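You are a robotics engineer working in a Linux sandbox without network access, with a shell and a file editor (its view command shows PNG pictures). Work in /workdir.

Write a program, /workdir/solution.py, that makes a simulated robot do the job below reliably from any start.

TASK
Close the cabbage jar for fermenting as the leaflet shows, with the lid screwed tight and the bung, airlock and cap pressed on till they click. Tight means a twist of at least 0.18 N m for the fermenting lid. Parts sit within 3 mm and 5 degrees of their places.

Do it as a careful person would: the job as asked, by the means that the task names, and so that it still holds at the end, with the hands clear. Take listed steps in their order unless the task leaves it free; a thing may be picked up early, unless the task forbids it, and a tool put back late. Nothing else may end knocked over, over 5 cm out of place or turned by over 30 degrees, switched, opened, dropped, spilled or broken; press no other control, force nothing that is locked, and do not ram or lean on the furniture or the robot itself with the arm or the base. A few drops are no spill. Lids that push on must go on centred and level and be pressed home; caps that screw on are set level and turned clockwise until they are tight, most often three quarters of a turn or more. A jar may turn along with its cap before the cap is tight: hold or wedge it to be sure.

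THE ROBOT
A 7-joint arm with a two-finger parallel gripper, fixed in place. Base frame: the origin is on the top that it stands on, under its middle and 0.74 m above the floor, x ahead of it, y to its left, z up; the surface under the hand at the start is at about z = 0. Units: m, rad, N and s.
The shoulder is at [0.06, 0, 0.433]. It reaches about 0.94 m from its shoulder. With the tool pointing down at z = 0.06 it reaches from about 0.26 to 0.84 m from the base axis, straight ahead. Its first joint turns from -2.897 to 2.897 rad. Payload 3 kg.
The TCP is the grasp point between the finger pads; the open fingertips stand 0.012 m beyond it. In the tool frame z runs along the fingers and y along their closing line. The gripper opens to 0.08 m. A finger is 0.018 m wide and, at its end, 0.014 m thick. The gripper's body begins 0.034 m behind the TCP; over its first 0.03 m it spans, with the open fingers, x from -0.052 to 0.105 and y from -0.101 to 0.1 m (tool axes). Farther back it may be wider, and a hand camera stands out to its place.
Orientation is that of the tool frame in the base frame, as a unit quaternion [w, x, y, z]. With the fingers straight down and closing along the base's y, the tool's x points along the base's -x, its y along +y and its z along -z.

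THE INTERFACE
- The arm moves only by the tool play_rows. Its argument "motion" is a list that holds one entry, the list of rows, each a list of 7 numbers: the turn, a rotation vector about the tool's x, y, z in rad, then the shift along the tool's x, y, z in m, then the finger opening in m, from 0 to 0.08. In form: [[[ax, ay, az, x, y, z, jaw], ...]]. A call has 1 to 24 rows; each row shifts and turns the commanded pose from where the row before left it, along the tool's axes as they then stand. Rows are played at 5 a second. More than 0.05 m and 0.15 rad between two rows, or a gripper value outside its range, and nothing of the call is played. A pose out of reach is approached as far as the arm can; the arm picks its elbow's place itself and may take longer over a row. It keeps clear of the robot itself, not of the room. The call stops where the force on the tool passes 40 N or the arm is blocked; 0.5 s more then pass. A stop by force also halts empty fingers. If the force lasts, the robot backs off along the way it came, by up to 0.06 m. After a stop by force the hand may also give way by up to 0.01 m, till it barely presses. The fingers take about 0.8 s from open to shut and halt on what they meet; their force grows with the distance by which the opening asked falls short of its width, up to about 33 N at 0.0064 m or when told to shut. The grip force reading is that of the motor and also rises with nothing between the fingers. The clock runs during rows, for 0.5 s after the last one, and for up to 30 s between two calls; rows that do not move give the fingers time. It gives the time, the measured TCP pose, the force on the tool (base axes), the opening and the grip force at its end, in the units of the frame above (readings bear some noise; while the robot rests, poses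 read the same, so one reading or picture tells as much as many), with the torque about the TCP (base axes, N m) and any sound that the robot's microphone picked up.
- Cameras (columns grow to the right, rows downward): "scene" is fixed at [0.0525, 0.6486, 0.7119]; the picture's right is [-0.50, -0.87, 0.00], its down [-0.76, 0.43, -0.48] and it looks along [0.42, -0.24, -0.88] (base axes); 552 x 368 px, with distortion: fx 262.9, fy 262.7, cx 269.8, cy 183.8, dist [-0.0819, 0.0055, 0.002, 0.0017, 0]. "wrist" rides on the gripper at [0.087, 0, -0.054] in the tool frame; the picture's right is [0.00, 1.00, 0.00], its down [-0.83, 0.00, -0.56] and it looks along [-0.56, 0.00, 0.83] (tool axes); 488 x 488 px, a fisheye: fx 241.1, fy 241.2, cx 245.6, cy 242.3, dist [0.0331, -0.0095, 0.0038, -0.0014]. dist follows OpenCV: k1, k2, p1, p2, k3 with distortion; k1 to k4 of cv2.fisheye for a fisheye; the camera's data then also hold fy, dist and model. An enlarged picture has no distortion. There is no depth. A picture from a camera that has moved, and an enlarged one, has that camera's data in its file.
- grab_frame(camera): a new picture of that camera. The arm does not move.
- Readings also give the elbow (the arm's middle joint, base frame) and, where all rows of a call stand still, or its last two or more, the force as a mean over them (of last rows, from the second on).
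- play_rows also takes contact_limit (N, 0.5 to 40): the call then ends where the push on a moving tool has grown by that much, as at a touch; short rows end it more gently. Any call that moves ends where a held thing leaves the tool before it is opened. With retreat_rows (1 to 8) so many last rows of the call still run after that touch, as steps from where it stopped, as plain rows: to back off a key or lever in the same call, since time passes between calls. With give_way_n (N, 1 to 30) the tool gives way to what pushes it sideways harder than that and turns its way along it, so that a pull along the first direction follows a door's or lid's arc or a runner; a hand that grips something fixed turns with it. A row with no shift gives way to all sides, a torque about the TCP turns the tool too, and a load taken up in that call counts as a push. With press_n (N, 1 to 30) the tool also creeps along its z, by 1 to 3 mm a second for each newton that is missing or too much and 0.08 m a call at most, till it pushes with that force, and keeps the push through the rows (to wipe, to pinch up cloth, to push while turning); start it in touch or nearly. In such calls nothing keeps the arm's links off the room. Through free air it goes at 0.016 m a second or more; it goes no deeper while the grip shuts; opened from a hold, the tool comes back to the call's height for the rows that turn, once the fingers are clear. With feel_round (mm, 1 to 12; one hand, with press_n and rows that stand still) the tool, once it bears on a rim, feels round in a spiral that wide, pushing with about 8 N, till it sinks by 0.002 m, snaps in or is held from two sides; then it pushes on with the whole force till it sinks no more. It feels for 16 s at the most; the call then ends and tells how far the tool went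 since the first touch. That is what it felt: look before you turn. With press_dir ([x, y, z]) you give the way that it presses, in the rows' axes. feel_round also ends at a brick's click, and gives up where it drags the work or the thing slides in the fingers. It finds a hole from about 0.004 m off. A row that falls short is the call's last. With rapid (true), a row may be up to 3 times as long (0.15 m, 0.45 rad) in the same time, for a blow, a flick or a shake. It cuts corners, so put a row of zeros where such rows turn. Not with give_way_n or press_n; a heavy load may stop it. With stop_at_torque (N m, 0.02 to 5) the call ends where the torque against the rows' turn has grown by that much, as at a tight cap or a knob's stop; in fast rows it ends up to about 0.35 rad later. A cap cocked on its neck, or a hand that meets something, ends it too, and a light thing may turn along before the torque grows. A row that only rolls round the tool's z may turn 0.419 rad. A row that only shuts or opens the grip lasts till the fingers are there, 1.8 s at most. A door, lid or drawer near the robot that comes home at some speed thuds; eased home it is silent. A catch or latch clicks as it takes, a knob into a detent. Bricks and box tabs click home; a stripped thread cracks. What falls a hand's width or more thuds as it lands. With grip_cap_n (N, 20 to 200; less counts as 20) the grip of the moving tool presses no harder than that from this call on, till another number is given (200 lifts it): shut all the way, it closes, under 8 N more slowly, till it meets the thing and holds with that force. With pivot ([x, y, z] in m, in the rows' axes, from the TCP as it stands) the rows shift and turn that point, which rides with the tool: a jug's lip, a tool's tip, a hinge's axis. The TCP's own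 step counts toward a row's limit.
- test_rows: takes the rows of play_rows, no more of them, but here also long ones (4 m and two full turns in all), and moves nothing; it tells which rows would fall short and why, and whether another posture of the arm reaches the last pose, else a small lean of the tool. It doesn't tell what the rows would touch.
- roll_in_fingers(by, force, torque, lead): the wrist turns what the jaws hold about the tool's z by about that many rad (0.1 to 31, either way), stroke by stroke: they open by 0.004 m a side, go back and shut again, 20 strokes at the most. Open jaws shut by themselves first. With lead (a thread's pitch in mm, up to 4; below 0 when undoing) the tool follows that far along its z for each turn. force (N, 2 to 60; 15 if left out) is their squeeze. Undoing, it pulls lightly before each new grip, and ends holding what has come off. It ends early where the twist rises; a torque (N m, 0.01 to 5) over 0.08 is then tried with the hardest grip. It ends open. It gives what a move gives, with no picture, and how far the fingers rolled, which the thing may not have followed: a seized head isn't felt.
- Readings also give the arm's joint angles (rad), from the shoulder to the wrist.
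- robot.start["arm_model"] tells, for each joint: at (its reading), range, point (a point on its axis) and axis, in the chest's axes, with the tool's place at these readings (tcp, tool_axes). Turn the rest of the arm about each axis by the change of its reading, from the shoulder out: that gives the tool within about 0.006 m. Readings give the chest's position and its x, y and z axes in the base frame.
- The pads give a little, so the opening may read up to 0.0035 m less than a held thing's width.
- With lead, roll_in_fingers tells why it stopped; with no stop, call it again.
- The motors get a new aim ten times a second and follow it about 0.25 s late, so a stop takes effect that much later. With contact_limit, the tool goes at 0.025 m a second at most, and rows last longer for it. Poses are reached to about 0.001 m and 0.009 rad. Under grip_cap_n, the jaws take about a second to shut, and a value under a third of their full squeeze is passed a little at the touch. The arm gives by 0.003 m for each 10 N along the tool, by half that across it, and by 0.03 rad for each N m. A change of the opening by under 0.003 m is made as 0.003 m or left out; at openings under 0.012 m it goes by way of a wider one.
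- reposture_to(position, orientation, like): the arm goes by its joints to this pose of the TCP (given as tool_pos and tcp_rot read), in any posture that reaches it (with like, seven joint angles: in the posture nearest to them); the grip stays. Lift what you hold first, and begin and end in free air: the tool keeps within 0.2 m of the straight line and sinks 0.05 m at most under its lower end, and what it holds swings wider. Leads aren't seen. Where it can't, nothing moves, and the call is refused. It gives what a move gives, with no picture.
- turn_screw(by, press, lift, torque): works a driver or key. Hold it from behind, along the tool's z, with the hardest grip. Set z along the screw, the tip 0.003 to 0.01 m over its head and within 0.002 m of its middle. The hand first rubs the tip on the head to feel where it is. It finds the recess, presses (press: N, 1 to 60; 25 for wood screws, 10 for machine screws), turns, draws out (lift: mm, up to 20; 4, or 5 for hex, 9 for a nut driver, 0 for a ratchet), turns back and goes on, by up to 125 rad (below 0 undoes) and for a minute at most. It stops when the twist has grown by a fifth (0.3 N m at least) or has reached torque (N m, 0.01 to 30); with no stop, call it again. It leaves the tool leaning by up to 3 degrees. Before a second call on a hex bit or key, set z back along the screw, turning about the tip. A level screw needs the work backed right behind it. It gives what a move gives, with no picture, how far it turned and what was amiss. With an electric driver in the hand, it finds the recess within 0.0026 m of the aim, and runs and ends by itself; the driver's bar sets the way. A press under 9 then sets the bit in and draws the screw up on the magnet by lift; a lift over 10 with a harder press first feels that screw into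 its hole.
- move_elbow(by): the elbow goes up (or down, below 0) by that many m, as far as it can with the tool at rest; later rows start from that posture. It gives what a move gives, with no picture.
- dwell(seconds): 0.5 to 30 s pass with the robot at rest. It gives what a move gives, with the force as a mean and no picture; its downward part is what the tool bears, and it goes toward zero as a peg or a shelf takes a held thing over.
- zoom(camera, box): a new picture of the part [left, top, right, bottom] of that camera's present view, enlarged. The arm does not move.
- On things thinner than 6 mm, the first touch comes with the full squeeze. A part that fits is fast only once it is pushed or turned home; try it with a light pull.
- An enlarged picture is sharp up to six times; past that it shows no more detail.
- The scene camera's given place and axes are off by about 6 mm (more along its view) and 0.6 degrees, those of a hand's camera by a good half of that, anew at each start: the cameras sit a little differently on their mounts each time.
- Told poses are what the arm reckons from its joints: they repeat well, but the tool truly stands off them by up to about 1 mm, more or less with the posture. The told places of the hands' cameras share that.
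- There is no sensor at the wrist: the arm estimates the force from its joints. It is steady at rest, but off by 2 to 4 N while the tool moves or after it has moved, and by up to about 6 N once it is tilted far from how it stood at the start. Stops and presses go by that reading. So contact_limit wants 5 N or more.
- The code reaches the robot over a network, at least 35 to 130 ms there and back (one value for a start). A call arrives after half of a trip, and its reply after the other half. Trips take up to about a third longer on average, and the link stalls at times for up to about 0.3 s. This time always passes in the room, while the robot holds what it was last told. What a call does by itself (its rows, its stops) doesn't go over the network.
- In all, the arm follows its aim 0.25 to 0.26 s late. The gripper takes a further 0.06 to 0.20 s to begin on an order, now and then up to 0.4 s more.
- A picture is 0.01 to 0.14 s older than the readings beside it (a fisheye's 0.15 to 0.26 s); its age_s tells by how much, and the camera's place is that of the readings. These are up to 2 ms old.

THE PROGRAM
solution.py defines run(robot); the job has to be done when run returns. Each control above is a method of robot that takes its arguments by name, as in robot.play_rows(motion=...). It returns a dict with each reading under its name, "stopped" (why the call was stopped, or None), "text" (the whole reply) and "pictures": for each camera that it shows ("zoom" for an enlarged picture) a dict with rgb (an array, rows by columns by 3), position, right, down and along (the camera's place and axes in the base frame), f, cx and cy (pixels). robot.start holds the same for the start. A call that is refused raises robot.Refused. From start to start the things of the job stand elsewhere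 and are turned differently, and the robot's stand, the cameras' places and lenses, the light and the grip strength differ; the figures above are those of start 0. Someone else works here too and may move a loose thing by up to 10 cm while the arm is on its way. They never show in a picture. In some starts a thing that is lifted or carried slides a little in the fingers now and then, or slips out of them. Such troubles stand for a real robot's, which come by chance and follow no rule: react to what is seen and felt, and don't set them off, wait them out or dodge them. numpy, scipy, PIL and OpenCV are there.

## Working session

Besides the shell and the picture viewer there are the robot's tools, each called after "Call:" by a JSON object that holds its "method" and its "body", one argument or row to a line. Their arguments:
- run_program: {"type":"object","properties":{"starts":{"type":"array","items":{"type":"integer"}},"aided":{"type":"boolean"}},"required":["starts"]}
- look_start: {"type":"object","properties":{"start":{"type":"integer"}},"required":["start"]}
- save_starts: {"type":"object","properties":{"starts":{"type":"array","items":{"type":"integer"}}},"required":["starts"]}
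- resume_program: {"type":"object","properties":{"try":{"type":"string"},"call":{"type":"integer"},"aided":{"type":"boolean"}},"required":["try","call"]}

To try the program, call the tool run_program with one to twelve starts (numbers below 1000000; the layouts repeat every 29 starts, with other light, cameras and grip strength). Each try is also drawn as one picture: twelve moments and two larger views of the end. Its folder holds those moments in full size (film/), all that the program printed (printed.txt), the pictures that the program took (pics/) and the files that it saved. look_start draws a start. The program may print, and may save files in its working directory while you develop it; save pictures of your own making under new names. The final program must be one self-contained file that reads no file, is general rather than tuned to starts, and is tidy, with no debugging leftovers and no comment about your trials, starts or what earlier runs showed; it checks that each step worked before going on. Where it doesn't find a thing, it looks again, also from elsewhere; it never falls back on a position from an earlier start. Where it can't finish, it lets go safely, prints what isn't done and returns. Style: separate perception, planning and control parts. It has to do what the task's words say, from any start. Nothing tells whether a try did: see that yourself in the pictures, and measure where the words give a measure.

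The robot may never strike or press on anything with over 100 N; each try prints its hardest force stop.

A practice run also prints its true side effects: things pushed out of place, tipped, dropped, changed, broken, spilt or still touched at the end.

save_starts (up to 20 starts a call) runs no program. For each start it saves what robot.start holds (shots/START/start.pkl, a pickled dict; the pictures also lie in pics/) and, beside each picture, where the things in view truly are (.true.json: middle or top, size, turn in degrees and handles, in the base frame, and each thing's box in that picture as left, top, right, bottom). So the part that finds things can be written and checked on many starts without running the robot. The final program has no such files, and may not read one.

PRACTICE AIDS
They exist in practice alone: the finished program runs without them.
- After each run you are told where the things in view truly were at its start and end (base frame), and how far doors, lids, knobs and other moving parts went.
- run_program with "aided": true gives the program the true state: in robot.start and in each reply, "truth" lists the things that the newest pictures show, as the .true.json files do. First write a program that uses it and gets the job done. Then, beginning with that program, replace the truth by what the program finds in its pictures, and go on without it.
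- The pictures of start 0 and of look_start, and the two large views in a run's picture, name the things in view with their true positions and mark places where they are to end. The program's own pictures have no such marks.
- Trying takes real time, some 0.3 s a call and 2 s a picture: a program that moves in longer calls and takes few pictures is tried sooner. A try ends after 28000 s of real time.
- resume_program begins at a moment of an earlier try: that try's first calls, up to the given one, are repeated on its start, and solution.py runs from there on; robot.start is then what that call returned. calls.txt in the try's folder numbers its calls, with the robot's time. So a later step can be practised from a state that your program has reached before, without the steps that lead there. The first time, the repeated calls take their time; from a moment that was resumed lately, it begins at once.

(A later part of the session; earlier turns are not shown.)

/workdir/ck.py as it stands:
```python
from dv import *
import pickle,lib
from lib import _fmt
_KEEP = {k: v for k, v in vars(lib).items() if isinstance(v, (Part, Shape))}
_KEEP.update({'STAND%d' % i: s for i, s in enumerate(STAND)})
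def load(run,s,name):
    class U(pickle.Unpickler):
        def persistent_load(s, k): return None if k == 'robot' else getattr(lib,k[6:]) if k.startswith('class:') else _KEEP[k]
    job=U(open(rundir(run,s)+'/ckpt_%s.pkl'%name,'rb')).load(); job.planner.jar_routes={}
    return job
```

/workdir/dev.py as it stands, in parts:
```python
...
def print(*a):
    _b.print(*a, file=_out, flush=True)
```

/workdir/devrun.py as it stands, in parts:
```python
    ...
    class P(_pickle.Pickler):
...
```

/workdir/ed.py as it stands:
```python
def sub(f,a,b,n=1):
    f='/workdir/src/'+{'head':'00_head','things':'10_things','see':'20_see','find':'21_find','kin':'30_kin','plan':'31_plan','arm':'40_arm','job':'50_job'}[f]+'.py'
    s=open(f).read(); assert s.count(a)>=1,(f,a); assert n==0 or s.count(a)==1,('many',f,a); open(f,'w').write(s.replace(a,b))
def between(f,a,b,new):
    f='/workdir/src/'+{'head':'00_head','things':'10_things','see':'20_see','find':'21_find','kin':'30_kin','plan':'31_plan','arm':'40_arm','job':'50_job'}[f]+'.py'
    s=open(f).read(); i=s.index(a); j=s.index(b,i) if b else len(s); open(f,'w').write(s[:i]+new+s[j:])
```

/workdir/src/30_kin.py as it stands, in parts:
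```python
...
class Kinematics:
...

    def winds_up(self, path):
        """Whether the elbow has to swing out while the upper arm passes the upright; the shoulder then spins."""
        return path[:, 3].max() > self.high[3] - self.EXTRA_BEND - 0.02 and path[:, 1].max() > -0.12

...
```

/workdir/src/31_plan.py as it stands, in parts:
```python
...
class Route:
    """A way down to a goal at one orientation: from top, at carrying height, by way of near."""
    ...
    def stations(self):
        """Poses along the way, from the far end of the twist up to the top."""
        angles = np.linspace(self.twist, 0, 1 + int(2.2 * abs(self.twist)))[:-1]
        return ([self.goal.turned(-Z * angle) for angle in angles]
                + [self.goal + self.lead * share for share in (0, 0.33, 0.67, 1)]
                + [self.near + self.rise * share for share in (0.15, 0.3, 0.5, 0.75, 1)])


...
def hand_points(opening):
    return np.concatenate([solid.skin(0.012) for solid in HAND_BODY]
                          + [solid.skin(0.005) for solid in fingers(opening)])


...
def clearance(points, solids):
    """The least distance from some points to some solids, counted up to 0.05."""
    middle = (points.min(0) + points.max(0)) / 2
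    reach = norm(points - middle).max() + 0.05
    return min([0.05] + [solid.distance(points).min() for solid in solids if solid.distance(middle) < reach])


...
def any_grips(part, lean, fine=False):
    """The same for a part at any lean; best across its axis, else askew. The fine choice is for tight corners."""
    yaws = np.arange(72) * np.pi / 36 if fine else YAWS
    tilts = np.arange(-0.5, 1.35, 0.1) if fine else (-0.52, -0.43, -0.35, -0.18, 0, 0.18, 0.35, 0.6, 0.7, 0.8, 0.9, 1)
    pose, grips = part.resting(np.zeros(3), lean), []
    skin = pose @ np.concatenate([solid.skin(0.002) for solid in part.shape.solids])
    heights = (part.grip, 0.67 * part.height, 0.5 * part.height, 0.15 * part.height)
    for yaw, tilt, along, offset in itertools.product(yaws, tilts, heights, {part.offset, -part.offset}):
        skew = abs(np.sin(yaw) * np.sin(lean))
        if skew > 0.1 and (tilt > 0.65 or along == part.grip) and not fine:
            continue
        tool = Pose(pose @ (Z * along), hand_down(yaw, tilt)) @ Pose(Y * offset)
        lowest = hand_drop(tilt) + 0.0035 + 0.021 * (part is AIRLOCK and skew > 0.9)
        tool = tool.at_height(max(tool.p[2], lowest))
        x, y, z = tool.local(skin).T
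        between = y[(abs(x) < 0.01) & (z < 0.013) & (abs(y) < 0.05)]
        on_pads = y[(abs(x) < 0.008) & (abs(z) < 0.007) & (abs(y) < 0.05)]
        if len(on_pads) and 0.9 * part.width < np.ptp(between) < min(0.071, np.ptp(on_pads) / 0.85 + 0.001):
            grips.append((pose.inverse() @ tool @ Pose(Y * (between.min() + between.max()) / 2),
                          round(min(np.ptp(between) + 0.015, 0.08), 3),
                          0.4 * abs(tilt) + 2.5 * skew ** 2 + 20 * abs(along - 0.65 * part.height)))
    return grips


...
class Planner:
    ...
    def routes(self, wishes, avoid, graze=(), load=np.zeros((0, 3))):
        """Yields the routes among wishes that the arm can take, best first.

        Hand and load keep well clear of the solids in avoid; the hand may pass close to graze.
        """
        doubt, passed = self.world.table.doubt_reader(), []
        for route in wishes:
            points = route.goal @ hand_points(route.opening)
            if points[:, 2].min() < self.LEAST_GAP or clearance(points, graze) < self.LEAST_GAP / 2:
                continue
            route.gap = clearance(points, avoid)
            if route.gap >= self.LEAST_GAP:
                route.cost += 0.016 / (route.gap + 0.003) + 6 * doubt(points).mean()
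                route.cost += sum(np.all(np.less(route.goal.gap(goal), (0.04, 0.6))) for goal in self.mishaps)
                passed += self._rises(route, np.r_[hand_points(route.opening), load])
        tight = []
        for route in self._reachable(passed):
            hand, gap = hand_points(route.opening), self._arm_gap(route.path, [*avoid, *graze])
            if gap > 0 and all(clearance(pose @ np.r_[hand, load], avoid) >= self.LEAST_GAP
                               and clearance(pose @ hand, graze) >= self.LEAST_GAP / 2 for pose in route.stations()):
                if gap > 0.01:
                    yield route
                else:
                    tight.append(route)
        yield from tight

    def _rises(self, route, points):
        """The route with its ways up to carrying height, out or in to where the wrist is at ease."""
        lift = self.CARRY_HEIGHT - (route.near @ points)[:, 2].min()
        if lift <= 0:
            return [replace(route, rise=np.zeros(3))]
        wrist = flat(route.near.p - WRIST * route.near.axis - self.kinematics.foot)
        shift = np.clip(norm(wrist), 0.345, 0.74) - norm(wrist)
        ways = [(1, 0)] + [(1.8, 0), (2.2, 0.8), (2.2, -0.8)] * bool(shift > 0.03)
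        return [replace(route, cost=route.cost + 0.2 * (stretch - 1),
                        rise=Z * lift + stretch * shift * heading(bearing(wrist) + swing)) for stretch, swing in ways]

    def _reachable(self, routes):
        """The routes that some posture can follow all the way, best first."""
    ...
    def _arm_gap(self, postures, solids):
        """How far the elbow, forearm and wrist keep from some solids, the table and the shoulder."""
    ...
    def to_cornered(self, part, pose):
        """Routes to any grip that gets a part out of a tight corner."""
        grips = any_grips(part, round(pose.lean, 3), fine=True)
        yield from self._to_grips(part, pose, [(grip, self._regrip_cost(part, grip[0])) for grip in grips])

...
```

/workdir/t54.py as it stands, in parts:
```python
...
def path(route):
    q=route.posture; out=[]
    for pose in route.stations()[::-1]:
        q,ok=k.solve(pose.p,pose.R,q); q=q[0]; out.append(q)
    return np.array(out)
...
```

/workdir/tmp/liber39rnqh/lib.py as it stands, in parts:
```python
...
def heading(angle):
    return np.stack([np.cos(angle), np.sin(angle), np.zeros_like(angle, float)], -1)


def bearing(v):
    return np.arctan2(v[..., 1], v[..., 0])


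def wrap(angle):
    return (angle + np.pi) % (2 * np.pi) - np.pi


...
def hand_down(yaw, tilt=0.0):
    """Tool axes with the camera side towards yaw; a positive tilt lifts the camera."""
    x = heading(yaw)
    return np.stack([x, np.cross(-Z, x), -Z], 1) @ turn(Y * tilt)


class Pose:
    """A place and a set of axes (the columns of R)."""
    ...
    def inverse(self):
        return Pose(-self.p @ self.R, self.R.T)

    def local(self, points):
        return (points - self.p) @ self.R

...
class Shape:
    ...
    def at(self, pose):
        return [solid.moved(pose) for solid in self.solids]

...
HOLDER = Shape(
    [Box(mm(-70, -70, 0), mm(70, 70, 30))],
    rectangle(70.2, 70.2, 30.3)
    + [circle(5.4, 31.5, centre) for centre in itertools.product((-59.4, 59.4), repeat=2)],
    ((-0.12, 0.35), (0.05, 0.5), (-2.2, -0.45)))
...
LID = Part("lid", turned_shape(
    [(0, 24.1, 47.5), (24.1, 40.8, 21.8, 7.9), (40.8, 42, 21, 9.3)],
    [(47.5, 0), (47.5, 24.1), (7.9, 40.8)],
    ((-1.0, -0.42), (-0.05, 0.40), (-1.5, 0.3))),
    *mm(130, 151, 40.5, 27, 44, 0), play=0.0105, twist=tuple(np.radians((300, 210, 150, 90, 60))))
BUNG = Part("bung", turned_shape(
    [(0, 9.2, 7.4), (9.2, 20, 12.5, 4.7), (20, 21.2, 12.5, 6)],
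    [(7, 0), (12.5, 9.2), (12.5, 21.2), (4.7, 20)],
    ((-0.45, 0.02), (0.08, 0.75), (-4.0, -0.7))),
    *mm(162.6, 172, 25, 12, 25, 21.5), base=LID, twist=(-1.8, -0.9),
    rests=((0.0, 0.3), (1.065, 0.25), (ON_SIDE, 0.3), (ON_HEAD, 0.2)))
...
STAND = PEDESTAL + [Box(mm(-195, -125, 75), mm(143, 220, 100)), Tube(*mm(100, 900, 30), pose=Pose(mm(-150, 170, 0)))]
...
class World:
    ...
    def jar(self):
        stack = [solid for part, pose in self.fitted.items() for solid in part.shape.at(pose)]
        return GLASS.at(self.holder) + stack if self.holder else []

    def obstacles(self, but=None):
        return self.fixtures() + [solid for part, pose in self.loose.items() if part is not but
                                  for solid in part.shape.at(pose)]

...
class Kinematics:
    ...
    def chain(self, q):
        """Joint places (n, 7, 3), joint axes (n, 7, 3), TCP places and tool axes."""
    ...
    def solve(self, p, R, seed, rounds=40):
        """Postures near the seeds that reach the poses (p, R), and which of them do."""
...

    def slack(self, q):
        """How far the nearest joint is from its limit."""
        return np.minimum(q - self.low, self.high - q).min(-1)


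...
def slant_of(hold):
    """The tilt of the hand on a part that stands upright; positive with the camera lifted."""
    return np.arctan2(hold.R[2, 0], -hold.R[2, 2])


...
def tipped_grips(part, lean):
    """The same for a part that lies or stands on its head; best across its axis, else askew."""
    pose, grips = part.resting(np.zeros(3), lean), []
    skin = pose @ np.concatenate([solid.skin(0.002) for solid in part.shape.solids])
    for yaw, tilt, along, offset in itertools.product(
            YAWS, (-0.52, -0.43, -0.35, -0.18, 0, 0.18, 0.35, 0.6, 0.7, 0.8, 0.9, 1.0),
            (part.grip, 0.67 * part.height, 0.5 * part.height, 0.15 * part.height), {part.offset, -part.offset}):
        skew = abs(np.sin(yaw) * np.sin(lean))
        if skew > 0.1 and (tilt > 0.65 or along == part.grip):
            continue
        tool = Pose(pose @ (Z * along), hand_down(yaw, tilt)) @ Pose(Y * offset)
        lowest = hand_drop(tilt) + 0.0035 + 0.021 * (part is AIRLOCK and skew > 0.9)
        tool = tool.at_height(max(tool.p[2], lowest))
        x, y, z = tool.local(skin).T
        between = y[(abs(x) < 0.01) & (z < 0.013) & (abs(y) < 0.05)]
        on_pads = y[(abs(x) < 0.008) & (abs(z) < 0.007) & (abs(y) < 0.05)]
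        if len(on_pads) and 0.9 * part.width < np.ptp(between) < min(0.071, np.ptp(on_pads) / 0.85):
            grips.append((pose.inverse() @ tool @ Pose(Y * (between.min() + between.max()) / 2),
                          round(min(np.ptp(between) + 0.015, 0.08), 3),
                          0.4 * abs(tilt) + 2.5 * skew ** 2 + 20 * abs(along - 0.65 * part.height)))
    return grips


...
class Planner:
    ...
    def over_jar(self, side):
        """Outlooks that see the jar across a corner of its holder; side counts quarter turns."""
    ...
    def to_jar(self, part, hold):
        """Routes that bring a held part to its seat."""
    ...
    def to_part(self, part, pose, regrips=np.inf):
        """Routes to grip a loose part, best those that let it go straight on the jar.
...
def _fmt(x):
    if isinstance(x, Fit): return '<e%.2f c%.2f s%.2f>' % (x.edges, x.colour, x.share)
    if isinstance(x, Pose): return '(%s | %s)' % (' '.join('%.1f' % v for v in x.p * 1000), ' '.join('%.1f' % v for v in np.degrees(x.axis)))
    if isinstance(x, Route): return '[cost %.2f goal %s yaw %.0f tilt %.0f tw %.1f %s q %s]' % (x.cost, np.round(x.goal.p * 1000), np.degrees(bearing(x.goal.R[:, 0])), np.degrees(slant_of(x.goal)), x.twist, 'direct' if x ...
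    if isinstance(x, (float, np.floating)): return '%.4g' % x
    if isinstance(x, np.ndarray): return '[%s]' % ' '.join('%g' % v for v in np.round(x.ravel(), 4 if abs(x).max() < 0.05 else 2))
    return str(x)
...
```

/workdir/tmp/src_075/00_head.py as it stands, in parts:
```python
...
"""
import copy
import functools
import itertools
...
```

```bash
cd /workdir && python - <<'E'
from ed import *
between('kin','    def winds_up(self, path):','    def slack(self, q):','''    def overbent(self, path):
        """Whether the arm has to swing its elbow out somewhere on a path."""
        return path[:, 3].max() > self.high[3] - self.EXTRA_BEND - 0.02

    def winds_up(self, path):
        """Whether the elbow has to swing out while the upper arm passes the upright; the shoulder then spins."""
        return self.overbent(path) and path[:, 1].max() > -0.12

    def drifted(self, path):
        """The postures that the arm may drift into on a path. An elbow that is off the middle keeps to its side."""
        if not self.overbent(path):
            return path
        _, _, p, R = self.chain(path)
        swivels = (np.sign(path[0, 2]),) if abs(path[:, 2]).min() > 0.3 else (1, -1)
        return np.concatenate([self.solve(p, R, path + (swivel - path[:, 2:3]) * (-1, 0, 1, 0, 0, 0, 0))[0]
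                               for swivel in swivels])

''')
sub('plan','''                if gap > 0.01:
                    yield route
''','''                if gap > 0.01 and self._arm_gap(self.kinematics.drifted(route.path), STAND) > -0.01:
                    yield route
''')
E
cat > t66.py <<'E'
from ck import *
from lib import _fmt
job=load(76,20,'lid'); w,P=job.world,job.planner; k=P.kinematics
pose=w.loose[LID]
for r in itertools.islice(P.to_part(LID,pose),1):
    print(_fmt(r)); hold=pose.inverse()@r.goal
    for j in itertools.islice(P.to_jar(LID,hold),6):
        print('   ',_fmt(j),np.round(j.path[:,3].max(),2),np.round(j.path[:,2],1),'%.3f %.3f'%(P._arm_gap(j.path,STAND),P._arm_gap(k.drifted(j.path),STAND)))
for side in (1,0,-1):
  for j in itertools.islice(P.over_jar(side),2):
        print('   ',_fmt(j),np.round(j.path[:,3].max(),2),'%.3f %.3f'%(P._arm_gap(j.path,STAND),P._arm_gap(k.drifted(j.path),STAND)))
E
python t66.py
```

```text
[cost 2.67 goal [414. 153.  42.] yaw -150 tilt 17 tw 0.0 direct q [ 0.4 -0.1 -0.   2.4 -0.   1.2 -0.1]]
    [cost 3.84 goal [294. -67. 172.] yaw -165 tilt 17 tw 1.6 direct q [-0.2 -0.6 -0.   2.7 -0.1  1.2 -0.4]] 3.05 [-0.1 -0.1 -0.1 -0.  -0.  -0.  -0.  -0.  -0.  -0.  -0.  -0. ] 0.002 -0.067
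    [cost 3.85 goal [294. -67. 172.] yaw -150 tilt 17 tw 1.6 direct q [-0.2 -0.6  0.   2.8 -0.2  1.2 -0.6]] 3.05 [-0. -0.  0.  0.  0.  0.  0.  0.  0.  0.  0.  0.] 0.006 -0.071
    [cost 4.00 goal [294. -67. 172.] yaw -165 tilt 17 tw 1.6 direct q [-0.2 -0.4 -0.   2.6 -0.1  1.2 -0.4]] 3.05 [-0.1 -0.1 -0.1 -0.  -0.  -0.  -0.  -0.  -0.  -0.  -0.  -0. ] 0.002 -0.033
    [cost 4.01 goal [294. -67. 172.] yaw -150 tilt 17 tw 1.6 direct q [-0.2 -0.4  0.   2.6 -0.2  1.2 -0.6]] 3.05 [-0. -0.  0.  0.  0.  0.  0.  0.  0.  0.  0.  0.] 0.006 -0.032
    [cost 4.08 goal [294. -67. 172.] yaw -165 tilt 17 tw 1.6 direct q [-0.  -0.5  0.1  2.7 -0.   1.2 -0.2]] 3.05 [-0.1 -0.1 -0.1 -0.  -0.  -0.  -0.  -0.   0.   0.   0.   0.1] 0.002 -0.050
    [cost 4.09 goal [294. -67. 172.] yaw -165 tilt 17 tw 1.6 direct q [-0.3 -0.5 -0.1  2.7 -0.2  1.2 -0.5]] 3.05 [-0.1 -0.1 -0.1 -0.  -0.  -0.  -0.  -0.  -0.1 -0.1 -0.1 -0.1] 0.002 -0.021
    [cost 1.29 goal [332. -78. 343.] yaw -90 tilt 0 tw 0.0 direct q [ 0.2 -0.8 -0.5  3.  -0.4  1.  -1.5]] 2.97 0.022 0.022
    [cost 1.49 goal [351. -83. 343.] yaw -90 tilt 0 tw 0.0 direct q [ 0.2 -0.8 -0.6  2.9 -0.5  1.  -1.5]] 2.92 0.041 0.041
    [cost 1.29 goal [332. -78. 343.] yaw 180 tilt 0 tw 0.0 direct q [ 0.2 -0.8 -0.5  3.  -0.4  1.   0.1]] 2.97 0.022 0.022
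    [cost 1.49 goal [351. -83. 343.] yaw 180 tilt 0 tw 0.0 direct q [ 0.2 -0.8 -0.6  2.9 -0.5  1.   0.1]] 2.92 0.041 0.041
    [cost 1.29 goal [332. -78. 343.] yaw 90 tilt 0 tw 0.0 direct q [ 0.2 -0.8 -0.5  3.  -0.4  1.   1.6]] 2.97 0.022 0.022
    [cost 1.49 goal [351. -83. 343.] yaw 90 tilt 0 tw 0.0 direct q [ 0.2 -0.8 -0.6  2.9 -0.5  1.   1.6]] 2.92 0.041 0.041
```

```bash
cd /workdir && python - <<'E'
from ed import *
between('plan','        tight = []\n','    def _rises(self, route, points):','''        waiting = []
        for route in self._reachable(passed):
            while waiting and waiting[0].cost <= route.cost:
                yield waiting.pop(0)
            hand, gap = hand_points(route.opening), self._arm_gap(route.path, [*avoid, *graze])
            if gap > 0 and all(clearance(pose @ np.r_[hand, load], avoid) >= self.LEAST_GAP
                               and clearance(pose @ hand, graze) >= self.LEAST_GAP / 2 for pose in route.stations()):
                route.cost += 200 * max(0, 0.01 - gap)
                route.cost += 60 * max(0, -self._arm_gap(self.kinematics.drifted(route.path), STAND))
                bisect.insort(waiting, route, key=lambda route: route.cost)
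        yield from waiting

''')
sub('head','import copy\n','import bisect\nimport copy\n')
E
python --version; time python t66.py
```

```text
Python 3.13.15
[cost 2.67 goal [414. 153.  42.] yaw -150 tilt 17 tw 0.0 direct q [ 0.4 -0.1 -0.   2.4 -0.   1.2 -0.1]]
    [cost 4.95 goal [294. -67. 172.] yaw -150 tilt 17 tw 1.6 direct q [ 0.4 -0.7 -0.6  2.7 -0.5  1.3 -0.3]] 3.04 [-0.9 -0.8 -0.8 -0.7 -0.7 -0.7 -0.7 -0.7 -0.7 -0.6 -0.6 -0.6] 0.006 0.006
    [cost 5.11 goal [294. -67. 172.] yaw -150 tilt 17 tw 1.6 direct q [ 0.5 -0.5 -0.6  2.6 -0.5  1.3 -0.3]] 3.04 [-0.9 -0.8 -0.8 -0.7 -0.7 -0.7 -0.7 -0.7 -0.7 -0.6 -0.6 -0.6] 0.006 0.006
    [cost 5.19 goal [294. -67. 172.] yaw -150 tilt 17 tw 1.6 direct q [ 0.6 -0.5 -0.5  2.6 -0.3  1.3 -0.2]] 3.04 [-0.9 -0.8 -0.8 -0.7 -0.7 -0.7 -0.7 -0.7 -0.6 -0.6 -0.5 -0.5] 0.006 0.006
    [cost 5.19 goal [294. -67. 172.] yaw -150 tilt 17 tw 1.6 direct q [ 0.3 -0.6 -0.7  2.6 -0.6  1.3 -0.5]] 3.04 [-0.9 -0.8 -0.8 -0.7 -0.7 -0.7 -0.7 -0.7 -0.7 -0.7 -0.7 -0.7] 0.006 0.006
    [cost 5.93 goal [294. -67. 172.] yaw -165 tilt 17 tw 1.6 direct q [ 0.4 -0.7 -0.6  2.7 -0.4  1.3 -0.1]] 3.07 [-0.9 -0.9 -0.9 -0.8 -0.8 -0.8 -0.8 -0.7 -0.7 -0.7 -0.6 -0.6] 0.002 0.002
    [cost 6.09 goal [294. -67. 172.] yaw -165 tilt 17 tw 1.6 direct q [ 0.5 -0.5 -0.6  2.6 -0.4  1.3 -0.1]] 3.07 [-0.9 -0.9 -0.9 -0.8 -0.8 -0.8 -0.8 -0.7 -0.7 -0.7 -0.7 -0.6] 0.002 0.002
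    [cost 1.29 goal [332. -78. 343.] yaw -90 tilt 0 tw 0.0 direct q [ 0.2 -0.8 -0.5  3.  -0.4  1.  -1.5]] 2.97 0.022 0.022
    [cost 1.49 goal [351. -83. 343.] yaw -90 tilt 0 tw 0.0 direct q [ 0.2 -0.8 -0.6  2.9 -0.5  1.  -1.5]] 2.92 0.041 0.041
    [cost 1.29 goal [332. -78. 343.] yaw 180 tilt 0 tw 0.0 direct q [ 0.2 -0.8 -0.5  3.  -0.4  1.   0.1]] 2.97 0.022 0.022
    [cost 1.49 goal [351. -83. 343.] yaw 180 tilt 0 tw 0.0 direct q [ 0.2 -0.8 -0.6  2.9 -0.5  1.   0.1]] 2.92 0.041 0.041
    [cost 1.29 goal [332. -78. 343.] yaw 90 tilt 0 tw 0.0 direct q [ 0.2 -0.8 -0.5  3.  -0.4  1.   1.6]] 2.97 0.022 0.022
    [cost 1.49 goal [351. -83. 343.] yaw 90 tilt 0 tw 0.0 direct q [ 0.2 -0.8 -0.6  2.9 -0.5  1.   1.6]] 2.92 0.041 0.041
real	0m24.236s
user	0m24.315s
sys	0m0.092s
```

```bash
cd /workdir && python - <<'E'
from ed import *
sub('plan','''    for yaw, tilt, along, offset in itertools.product(yaws, tilts, heights, {part.offset, -part.offset}):
''','''    shifts = (0, 0.004, -0.004) if fine else (0,)
    for yaw, tilt, along, shift, offset in itertools.product(yaws, tilts, heights, shifts, {part.offset, -part.offset}):
''')
sub('plan','''        tool = Pose(pose @ (Z * along), hand_down(yaw, tilt)) @ Pose(Y * offset)
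''','''        tool = Pose(pose @ (Z * along) + shift * heading(yaw), hand_down(yaw, tilt)) @ Pose(Y * offset)
''')
sub('plan','''0.4 * abs(tilt) + 2.5 * skew ** 2 + 20 * abs(along - 0.65 * part.height)))''','''0.4 * abs(tilt) + 2.5 * skew ** 2 + 20 * abs(along - 0.65 * part.height) + 80 * abs(shift)))''')
E
cat > t67.py <<'E'
from ck import *
from lib import _fmt
job=load(76,16,'bung'); w,P=job.world,job.planner; k=P.kinematics
pose=w.loose[BUNG]; print(_fmt(pose), w.holder.local(pose.p), list(p.name for p in w.loose))
t0=time.time(); g=any_grips(BUNG,0.0,True); print(len(g),time.time()-t0)
for r in itertools.islice(P.to_cornered(BUNG,pose),5):
    print(_fmt(r),r.gap,time.time()-t0)
E
time python t67.py
```

```text
(458.5 75.2 -0.0 | 0.0 0.0 57.3) [-0.08393717 -0.01667394 -0.00064641] ['bung', 'airlock', 'bell', 'cap']
14688 1.6599922180175781
real	0m41.448s
user	0m41.582s
sys	0m0.056s
```

```bash
cd /workdir && cat >> t67.py <<'E'
E
cat > t68.py <<'E'
from ck import *
from lib import _fmt
job=load(76,16,'bung'); w,P=job.world,job.planner; k=P.kinematics
pose=w.loose[BUNG]
g=any_grips(BUNG,0.0,True)
H=HOLDER.at(w.holder); J=w.jar(); O=[s for s in w.obstacles(but=BUNG)]
rows=[]
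for hold,op,c in g:
    goal=pose@hold
    a=wrap(bearing(goal.R[:,1])-bearing(w.holder.R[:,1]))
    if abs(np.sin(a))>0.2: continue
    pts=goal@hand_points(op)
    rows.append((min(clearance(pts,H),clearance(pts,J)),clearance(pts,H),clearance(pts,J),clearance(pts,O),clearance(pts,BUNG.shape.at(pose)),np.degrees(a),np.degrees(slant_of(goal)),hold.p*1000))
rows.sort(key=lambda r:-r[0])
for r in rows[:14]: print(np.round(np.array(r[:5])*1000,1),np.round(r[5:7]),np.round(r[7],1))
E
time python t68.py
```

```text
[ 5.   5.  10.6 -0.   7.5] [ -0. -23.] [-2.8 -2.8 25. ]
[ 5.   5.  10.6 -4.   7.5] [ -0. -23.] [-2.8 -2.8 18.1]
[ 5.   5.  10.6 -4.   7.5] [ -0. -23.] [-2.8 -2.8 18.1]
[ 5.   5.  10.6 -4.   7.5] [ -0. -23.] [-2.8 -2.8 18.1]
[4.5 5.8 4.5 5.8 7.5] [ -0. -17.] [-2.8 -2.8 25. ]
[4.5 5.8 4.5 1.5 7.5] [ -0. -17.] [-2.8 -2.8 17.6]
[4.5 5.8 4.5 1.5 7.5] [ -0. -17.] [-2.8 -2.8 17.6]
[4.5 5.8 4.5 1.5 7.5] [ -0. -17.] [-2.8 -2.8 17.6]
[ 4.3  4.3 16.9 -3.9  7.5] [ -0. -29.] [-2.8 -2.8 25. ]
[ 4.3  4.3 16.9 -4.2  7.5] [ -0. -29.] [-2.8 -2.8 24. ]
[ 4.3  4.3 16.9 -4.2  7.5] [ -0. -29.] [-2.8 -2.8 24. ]
[ 4.3  4.3 16.9 -4.2  7.5] [ -0. -29.] [-2.8 -2.8 24. ]
[ 3.4  3.4 23.7 -6.6  7.5] [180.  63.] [-2.8 -2.8 29.4]
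[ 3.4  3.4 23.7 -6.6  7.5] [180.  63.] [-2.8 -2.8 29.4]
real	0m11.056s
user	0m11.216s
sys	0m0.044s
```

```bash
cd /workdir && cat >> t68.py <<'E'
print()
avoid=O+J; graze=BUNG.shape.at(pose)
for hold,op,c in g:
    goal=pose@hold; pts=goal@hand_points(op)
    if abs(np.sin(wrap(bearing(goal.R[:,1])-bearing(w.holder.R[:,1]))))>0.3 or clearance(pts,avoid)<0.002: continue
    r=Route(goal,-0.055*goal.axis,op,c); rs=P._rises(r,hand_points(op)); ok=P._reachable(rs)
    print('tilt %.0f yaw %.0f'%(np.degrees(slant_of(goal)),np.degrees(bearing(goal.R[:,0]))),len(rs),len(ok),[(round(P._arm_gap(x.path,avoid),3),[round(1000*clearance(s@hand_points(op),avoid)) for s in x.stations()]) for x in ok[:1]], np.round(rs[0].rise,3))
E
time python t68.py | tail -n +16
```

```text
tilt -17 yaw -140 1 0 [] [0.009 0.001 0.267]
tilt -17 yaw -135 1 1 [(np.float64(-0.065), [5, 10, 15, 21, 30, 44, 50, 50, 50])] [0.004 0.    0.267]
tilt -17 yaw -130 1 1 [(np.float64(-0.055), [3, 8, 14, 22, 31, 46, 50, 50, 50])] [0.    0.    0.267]
real	0m16.518s
user	0m16.659s
sys	0m0.061s
```

```bash
cd /workdir; wc -l src/*.py; cat src/30_kin.py
```

```text
   118 src/00_head.py
   255 src/10_things.py
   331 src/20_see.py
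   372 src/21_find.py
   120 src/30_kin.py
   375 src/31_plan.py
   183 src/40_arm.py
   474 src/50_job.py
  2228 total


# ======================================================================================
# Planning
# ======================================================================================

class Kinematics:
    """Forward and inverse kinematics from the arm model, for many postures at once."""

    JOINT_MARGIN = 0.06
    EXTRA_BEND = 0.13  # of the elbow; the arm makes up for this much by swinging the elbow out

    def __init__(self, start):
        model = start["arm_model"]
        chest = Pose(start["chest position"], np.transpose(start["chest axes"]))
        self.rest = np.array(model["at"])
        self.low, self.high = np.transpose(model["range"])
        self.high[3] += self.EXTRA_BEND
        self.points = chest @ np.array(model["point"])
        self.axes = unit(np.array(model["axis"]) @ chest.R.T)
        tool_axes = Rotation.from_matrix(np.transpose(model["tool_axes"])).as_matrix()
        self.tool = chest @ Pose(model["tcp"], tool_axes)
        self.cross = np.array([np.cross(np.eye(3), axis) for axis in self.axes])
        self.foot = flat(self.points[0])

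    def chain(self, q):
        """Joint places (n, 7, 3), joint axes (n, 7, 3), TCP places and tool axes."""
        q = np.atleast_2d(q)
        R = np.broadcast_to(np.eye(3), (len(q), 3, 3))
        shift = np.zeros((len(q), 3))
        places, axes = [], []
        for j, K in enumerate(self.cross):
            place = shift + R @ self.points[j]
            places.append(place)
            axes.append(R @ self.axes[j])
            angle = (q[:, j] - self.rest[j])[:, None, None]
            R = R @ (np.eye(3) + np.sin(angle) * K + (1 - np.cos(angle)) * (K @ K))
            shift = place - R @ self.points[j]
        return np.stack(places, 1), np.stack(axes, 1), shift + R @ self.tool.p, R @ self.tool.R

    def pose(self, q):
        _, _, p, R = self.chain(q)
        return Pose(p[0], R[0])

    def solve(self, p, R, seed, rounds=40):
        """Postures near the seeds that reach the poses (p, R), and which of them do."""
        low, high = self.low + self.JOINT_MARGIN, self.high - self.JOINT_MARGIN
        q = np.clip(np.atleast_2d(seed), low, high)
        p, R = np.broadcast_to(p, (len(q), 3)), np.broadcast_to(R, (len(q), 3, 3))
        reached = np.zeros(len(q), bool)
        for _ in range(rounds):
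            todo = np.flatnonzero(~reached)
            if not len(todo):
                break
            places, axes, tcp, tool = self.chain(q[todo])
            error = np.c_[p[todo] - tcp, 0.3 * turn_vector(R[todo] @ tool.transpose(0, 2, 1))]
            reached[todo] = norm(error) < 3e-4
            columns = np.concatenate([np.cross(axes, tcp[:, None] - places), 0.3 * axes], 2)
            for _ in range(2):
                normal = columns.transpose(0, 2, 1) @ columns + 2e-4 * np.eye(6)
                step = (columns @ np.linalg.solve(normal, error[..., None]))[..., 0]
                stuck = ((q[todo] <= low) & (step < 0)) | ((q[todo] >= high) & (step > 0))
                if not stuck.any():
                    break
                columns = columns * ~stuck[..., None]
            step *= np.minimum(1, 0.4 / np.maximum(abs(step).max(1), 1e-9))[:, None]
            q[todo] = np.clip(q[todo] + step, low, high)
        return q, reached

    def seeds(self, p, R, swivel=0.0):
        """Elbow-up postures from which to solve for the poses; swivel leans the elbow."""
        p, R = np.atleast_2d(p), np.reshape(R, (-1, 3, 3))
        wrist = p - WRIST * R[:, :, 2] - self.foot
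        reach = norm(flat(wrist))
        q = np.zeros((len(p), 7))
        q[:, 0] = bearing(wrist) - swivel
        q[:, 1] = np.interp(reach, (0.2, 0.5, 0.8), (-0.3, 0.4, 1.1))
        q[:, 2] = swivel
        q[:, 3] = np.interp(reach, (0.2, 0.5, 0.8), (2.8, 2.1, 0.8))
        q[:, 5] = np.interp(reach, (0.2, 0.5, 0.8), (0.3, 0.7, 1.2))
        left = self.chain(q)[3].transpose(0, 2, 1) @ R
        roll = np.arctan2(left[:, 1, 0] - left[:, 0, 1], left[:, 0, 0] + left[:, 1, 1])
        middle = (self.low[6] + self.high[6]) / 2
        q[:, 6] = middle + wrap(roll - middle)
        return q

    def unfolded(self, q, swing):
        """A posture with the hand high and pointing down, to the side where a given posture has the wrist."""
        azimuth = np.clip(bearing(self.chain(q)[0][0, 4] - self.foot) + swing, self.low[0], self.high[0])
        return np.array([azimuth, -0.1, 0.0, 2.2, 0.0, 1.04, q[6]])

    @staticmethod
    def facing_forward(path):
        """The same arm shapes with the shoulder turned half round, if it ends facing backwards."""
        if abs(path[-1, 2]) < np.pi / 2:
            return path
        twin = path * (1, -1, 1, 1, 1, 1, 1)
        twin[:, [0, 2]] -= np.pi * np.sign(path[-1, [0, 2]])
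        return twin

    def overbent(self, path):
        """Whether the arm has to swing its elbow out somewhere on a path."""
        return path[:, 3].max() > self.high[3] - self.EXTRA_BEND - 0.02

    def winds_up(self, path):
        """Whether the elbow has to swing out while the upper arm passes the upright; the shoulder then spins."""
        return self.overbent(path) and path[:, 1].max() > -0.12

    def drifted(self, path):
        """The postures that the arm may drift into on a path. An elbow that is off the middle keeps to its side."""
        if not self.overbent(path):
            return path
        _, _, p, R = self.chain(path)
        swivels = (np.sign(path[0, 2]),) if abs(path[:, 2]).min() > 0.3 else (1, -1)
        return np.concatenate([self.solve(p, R, path + (swivel - path[:, 2:3]) * (-1, 0, 1, 0, 0, 0, 0))[0]
                               for swivel in swivels])

    def slack(self, q):
        """How far the nearest joint is from its limit."""
        return np.minimum(q - self.low, self.high - q).min(-1)
```

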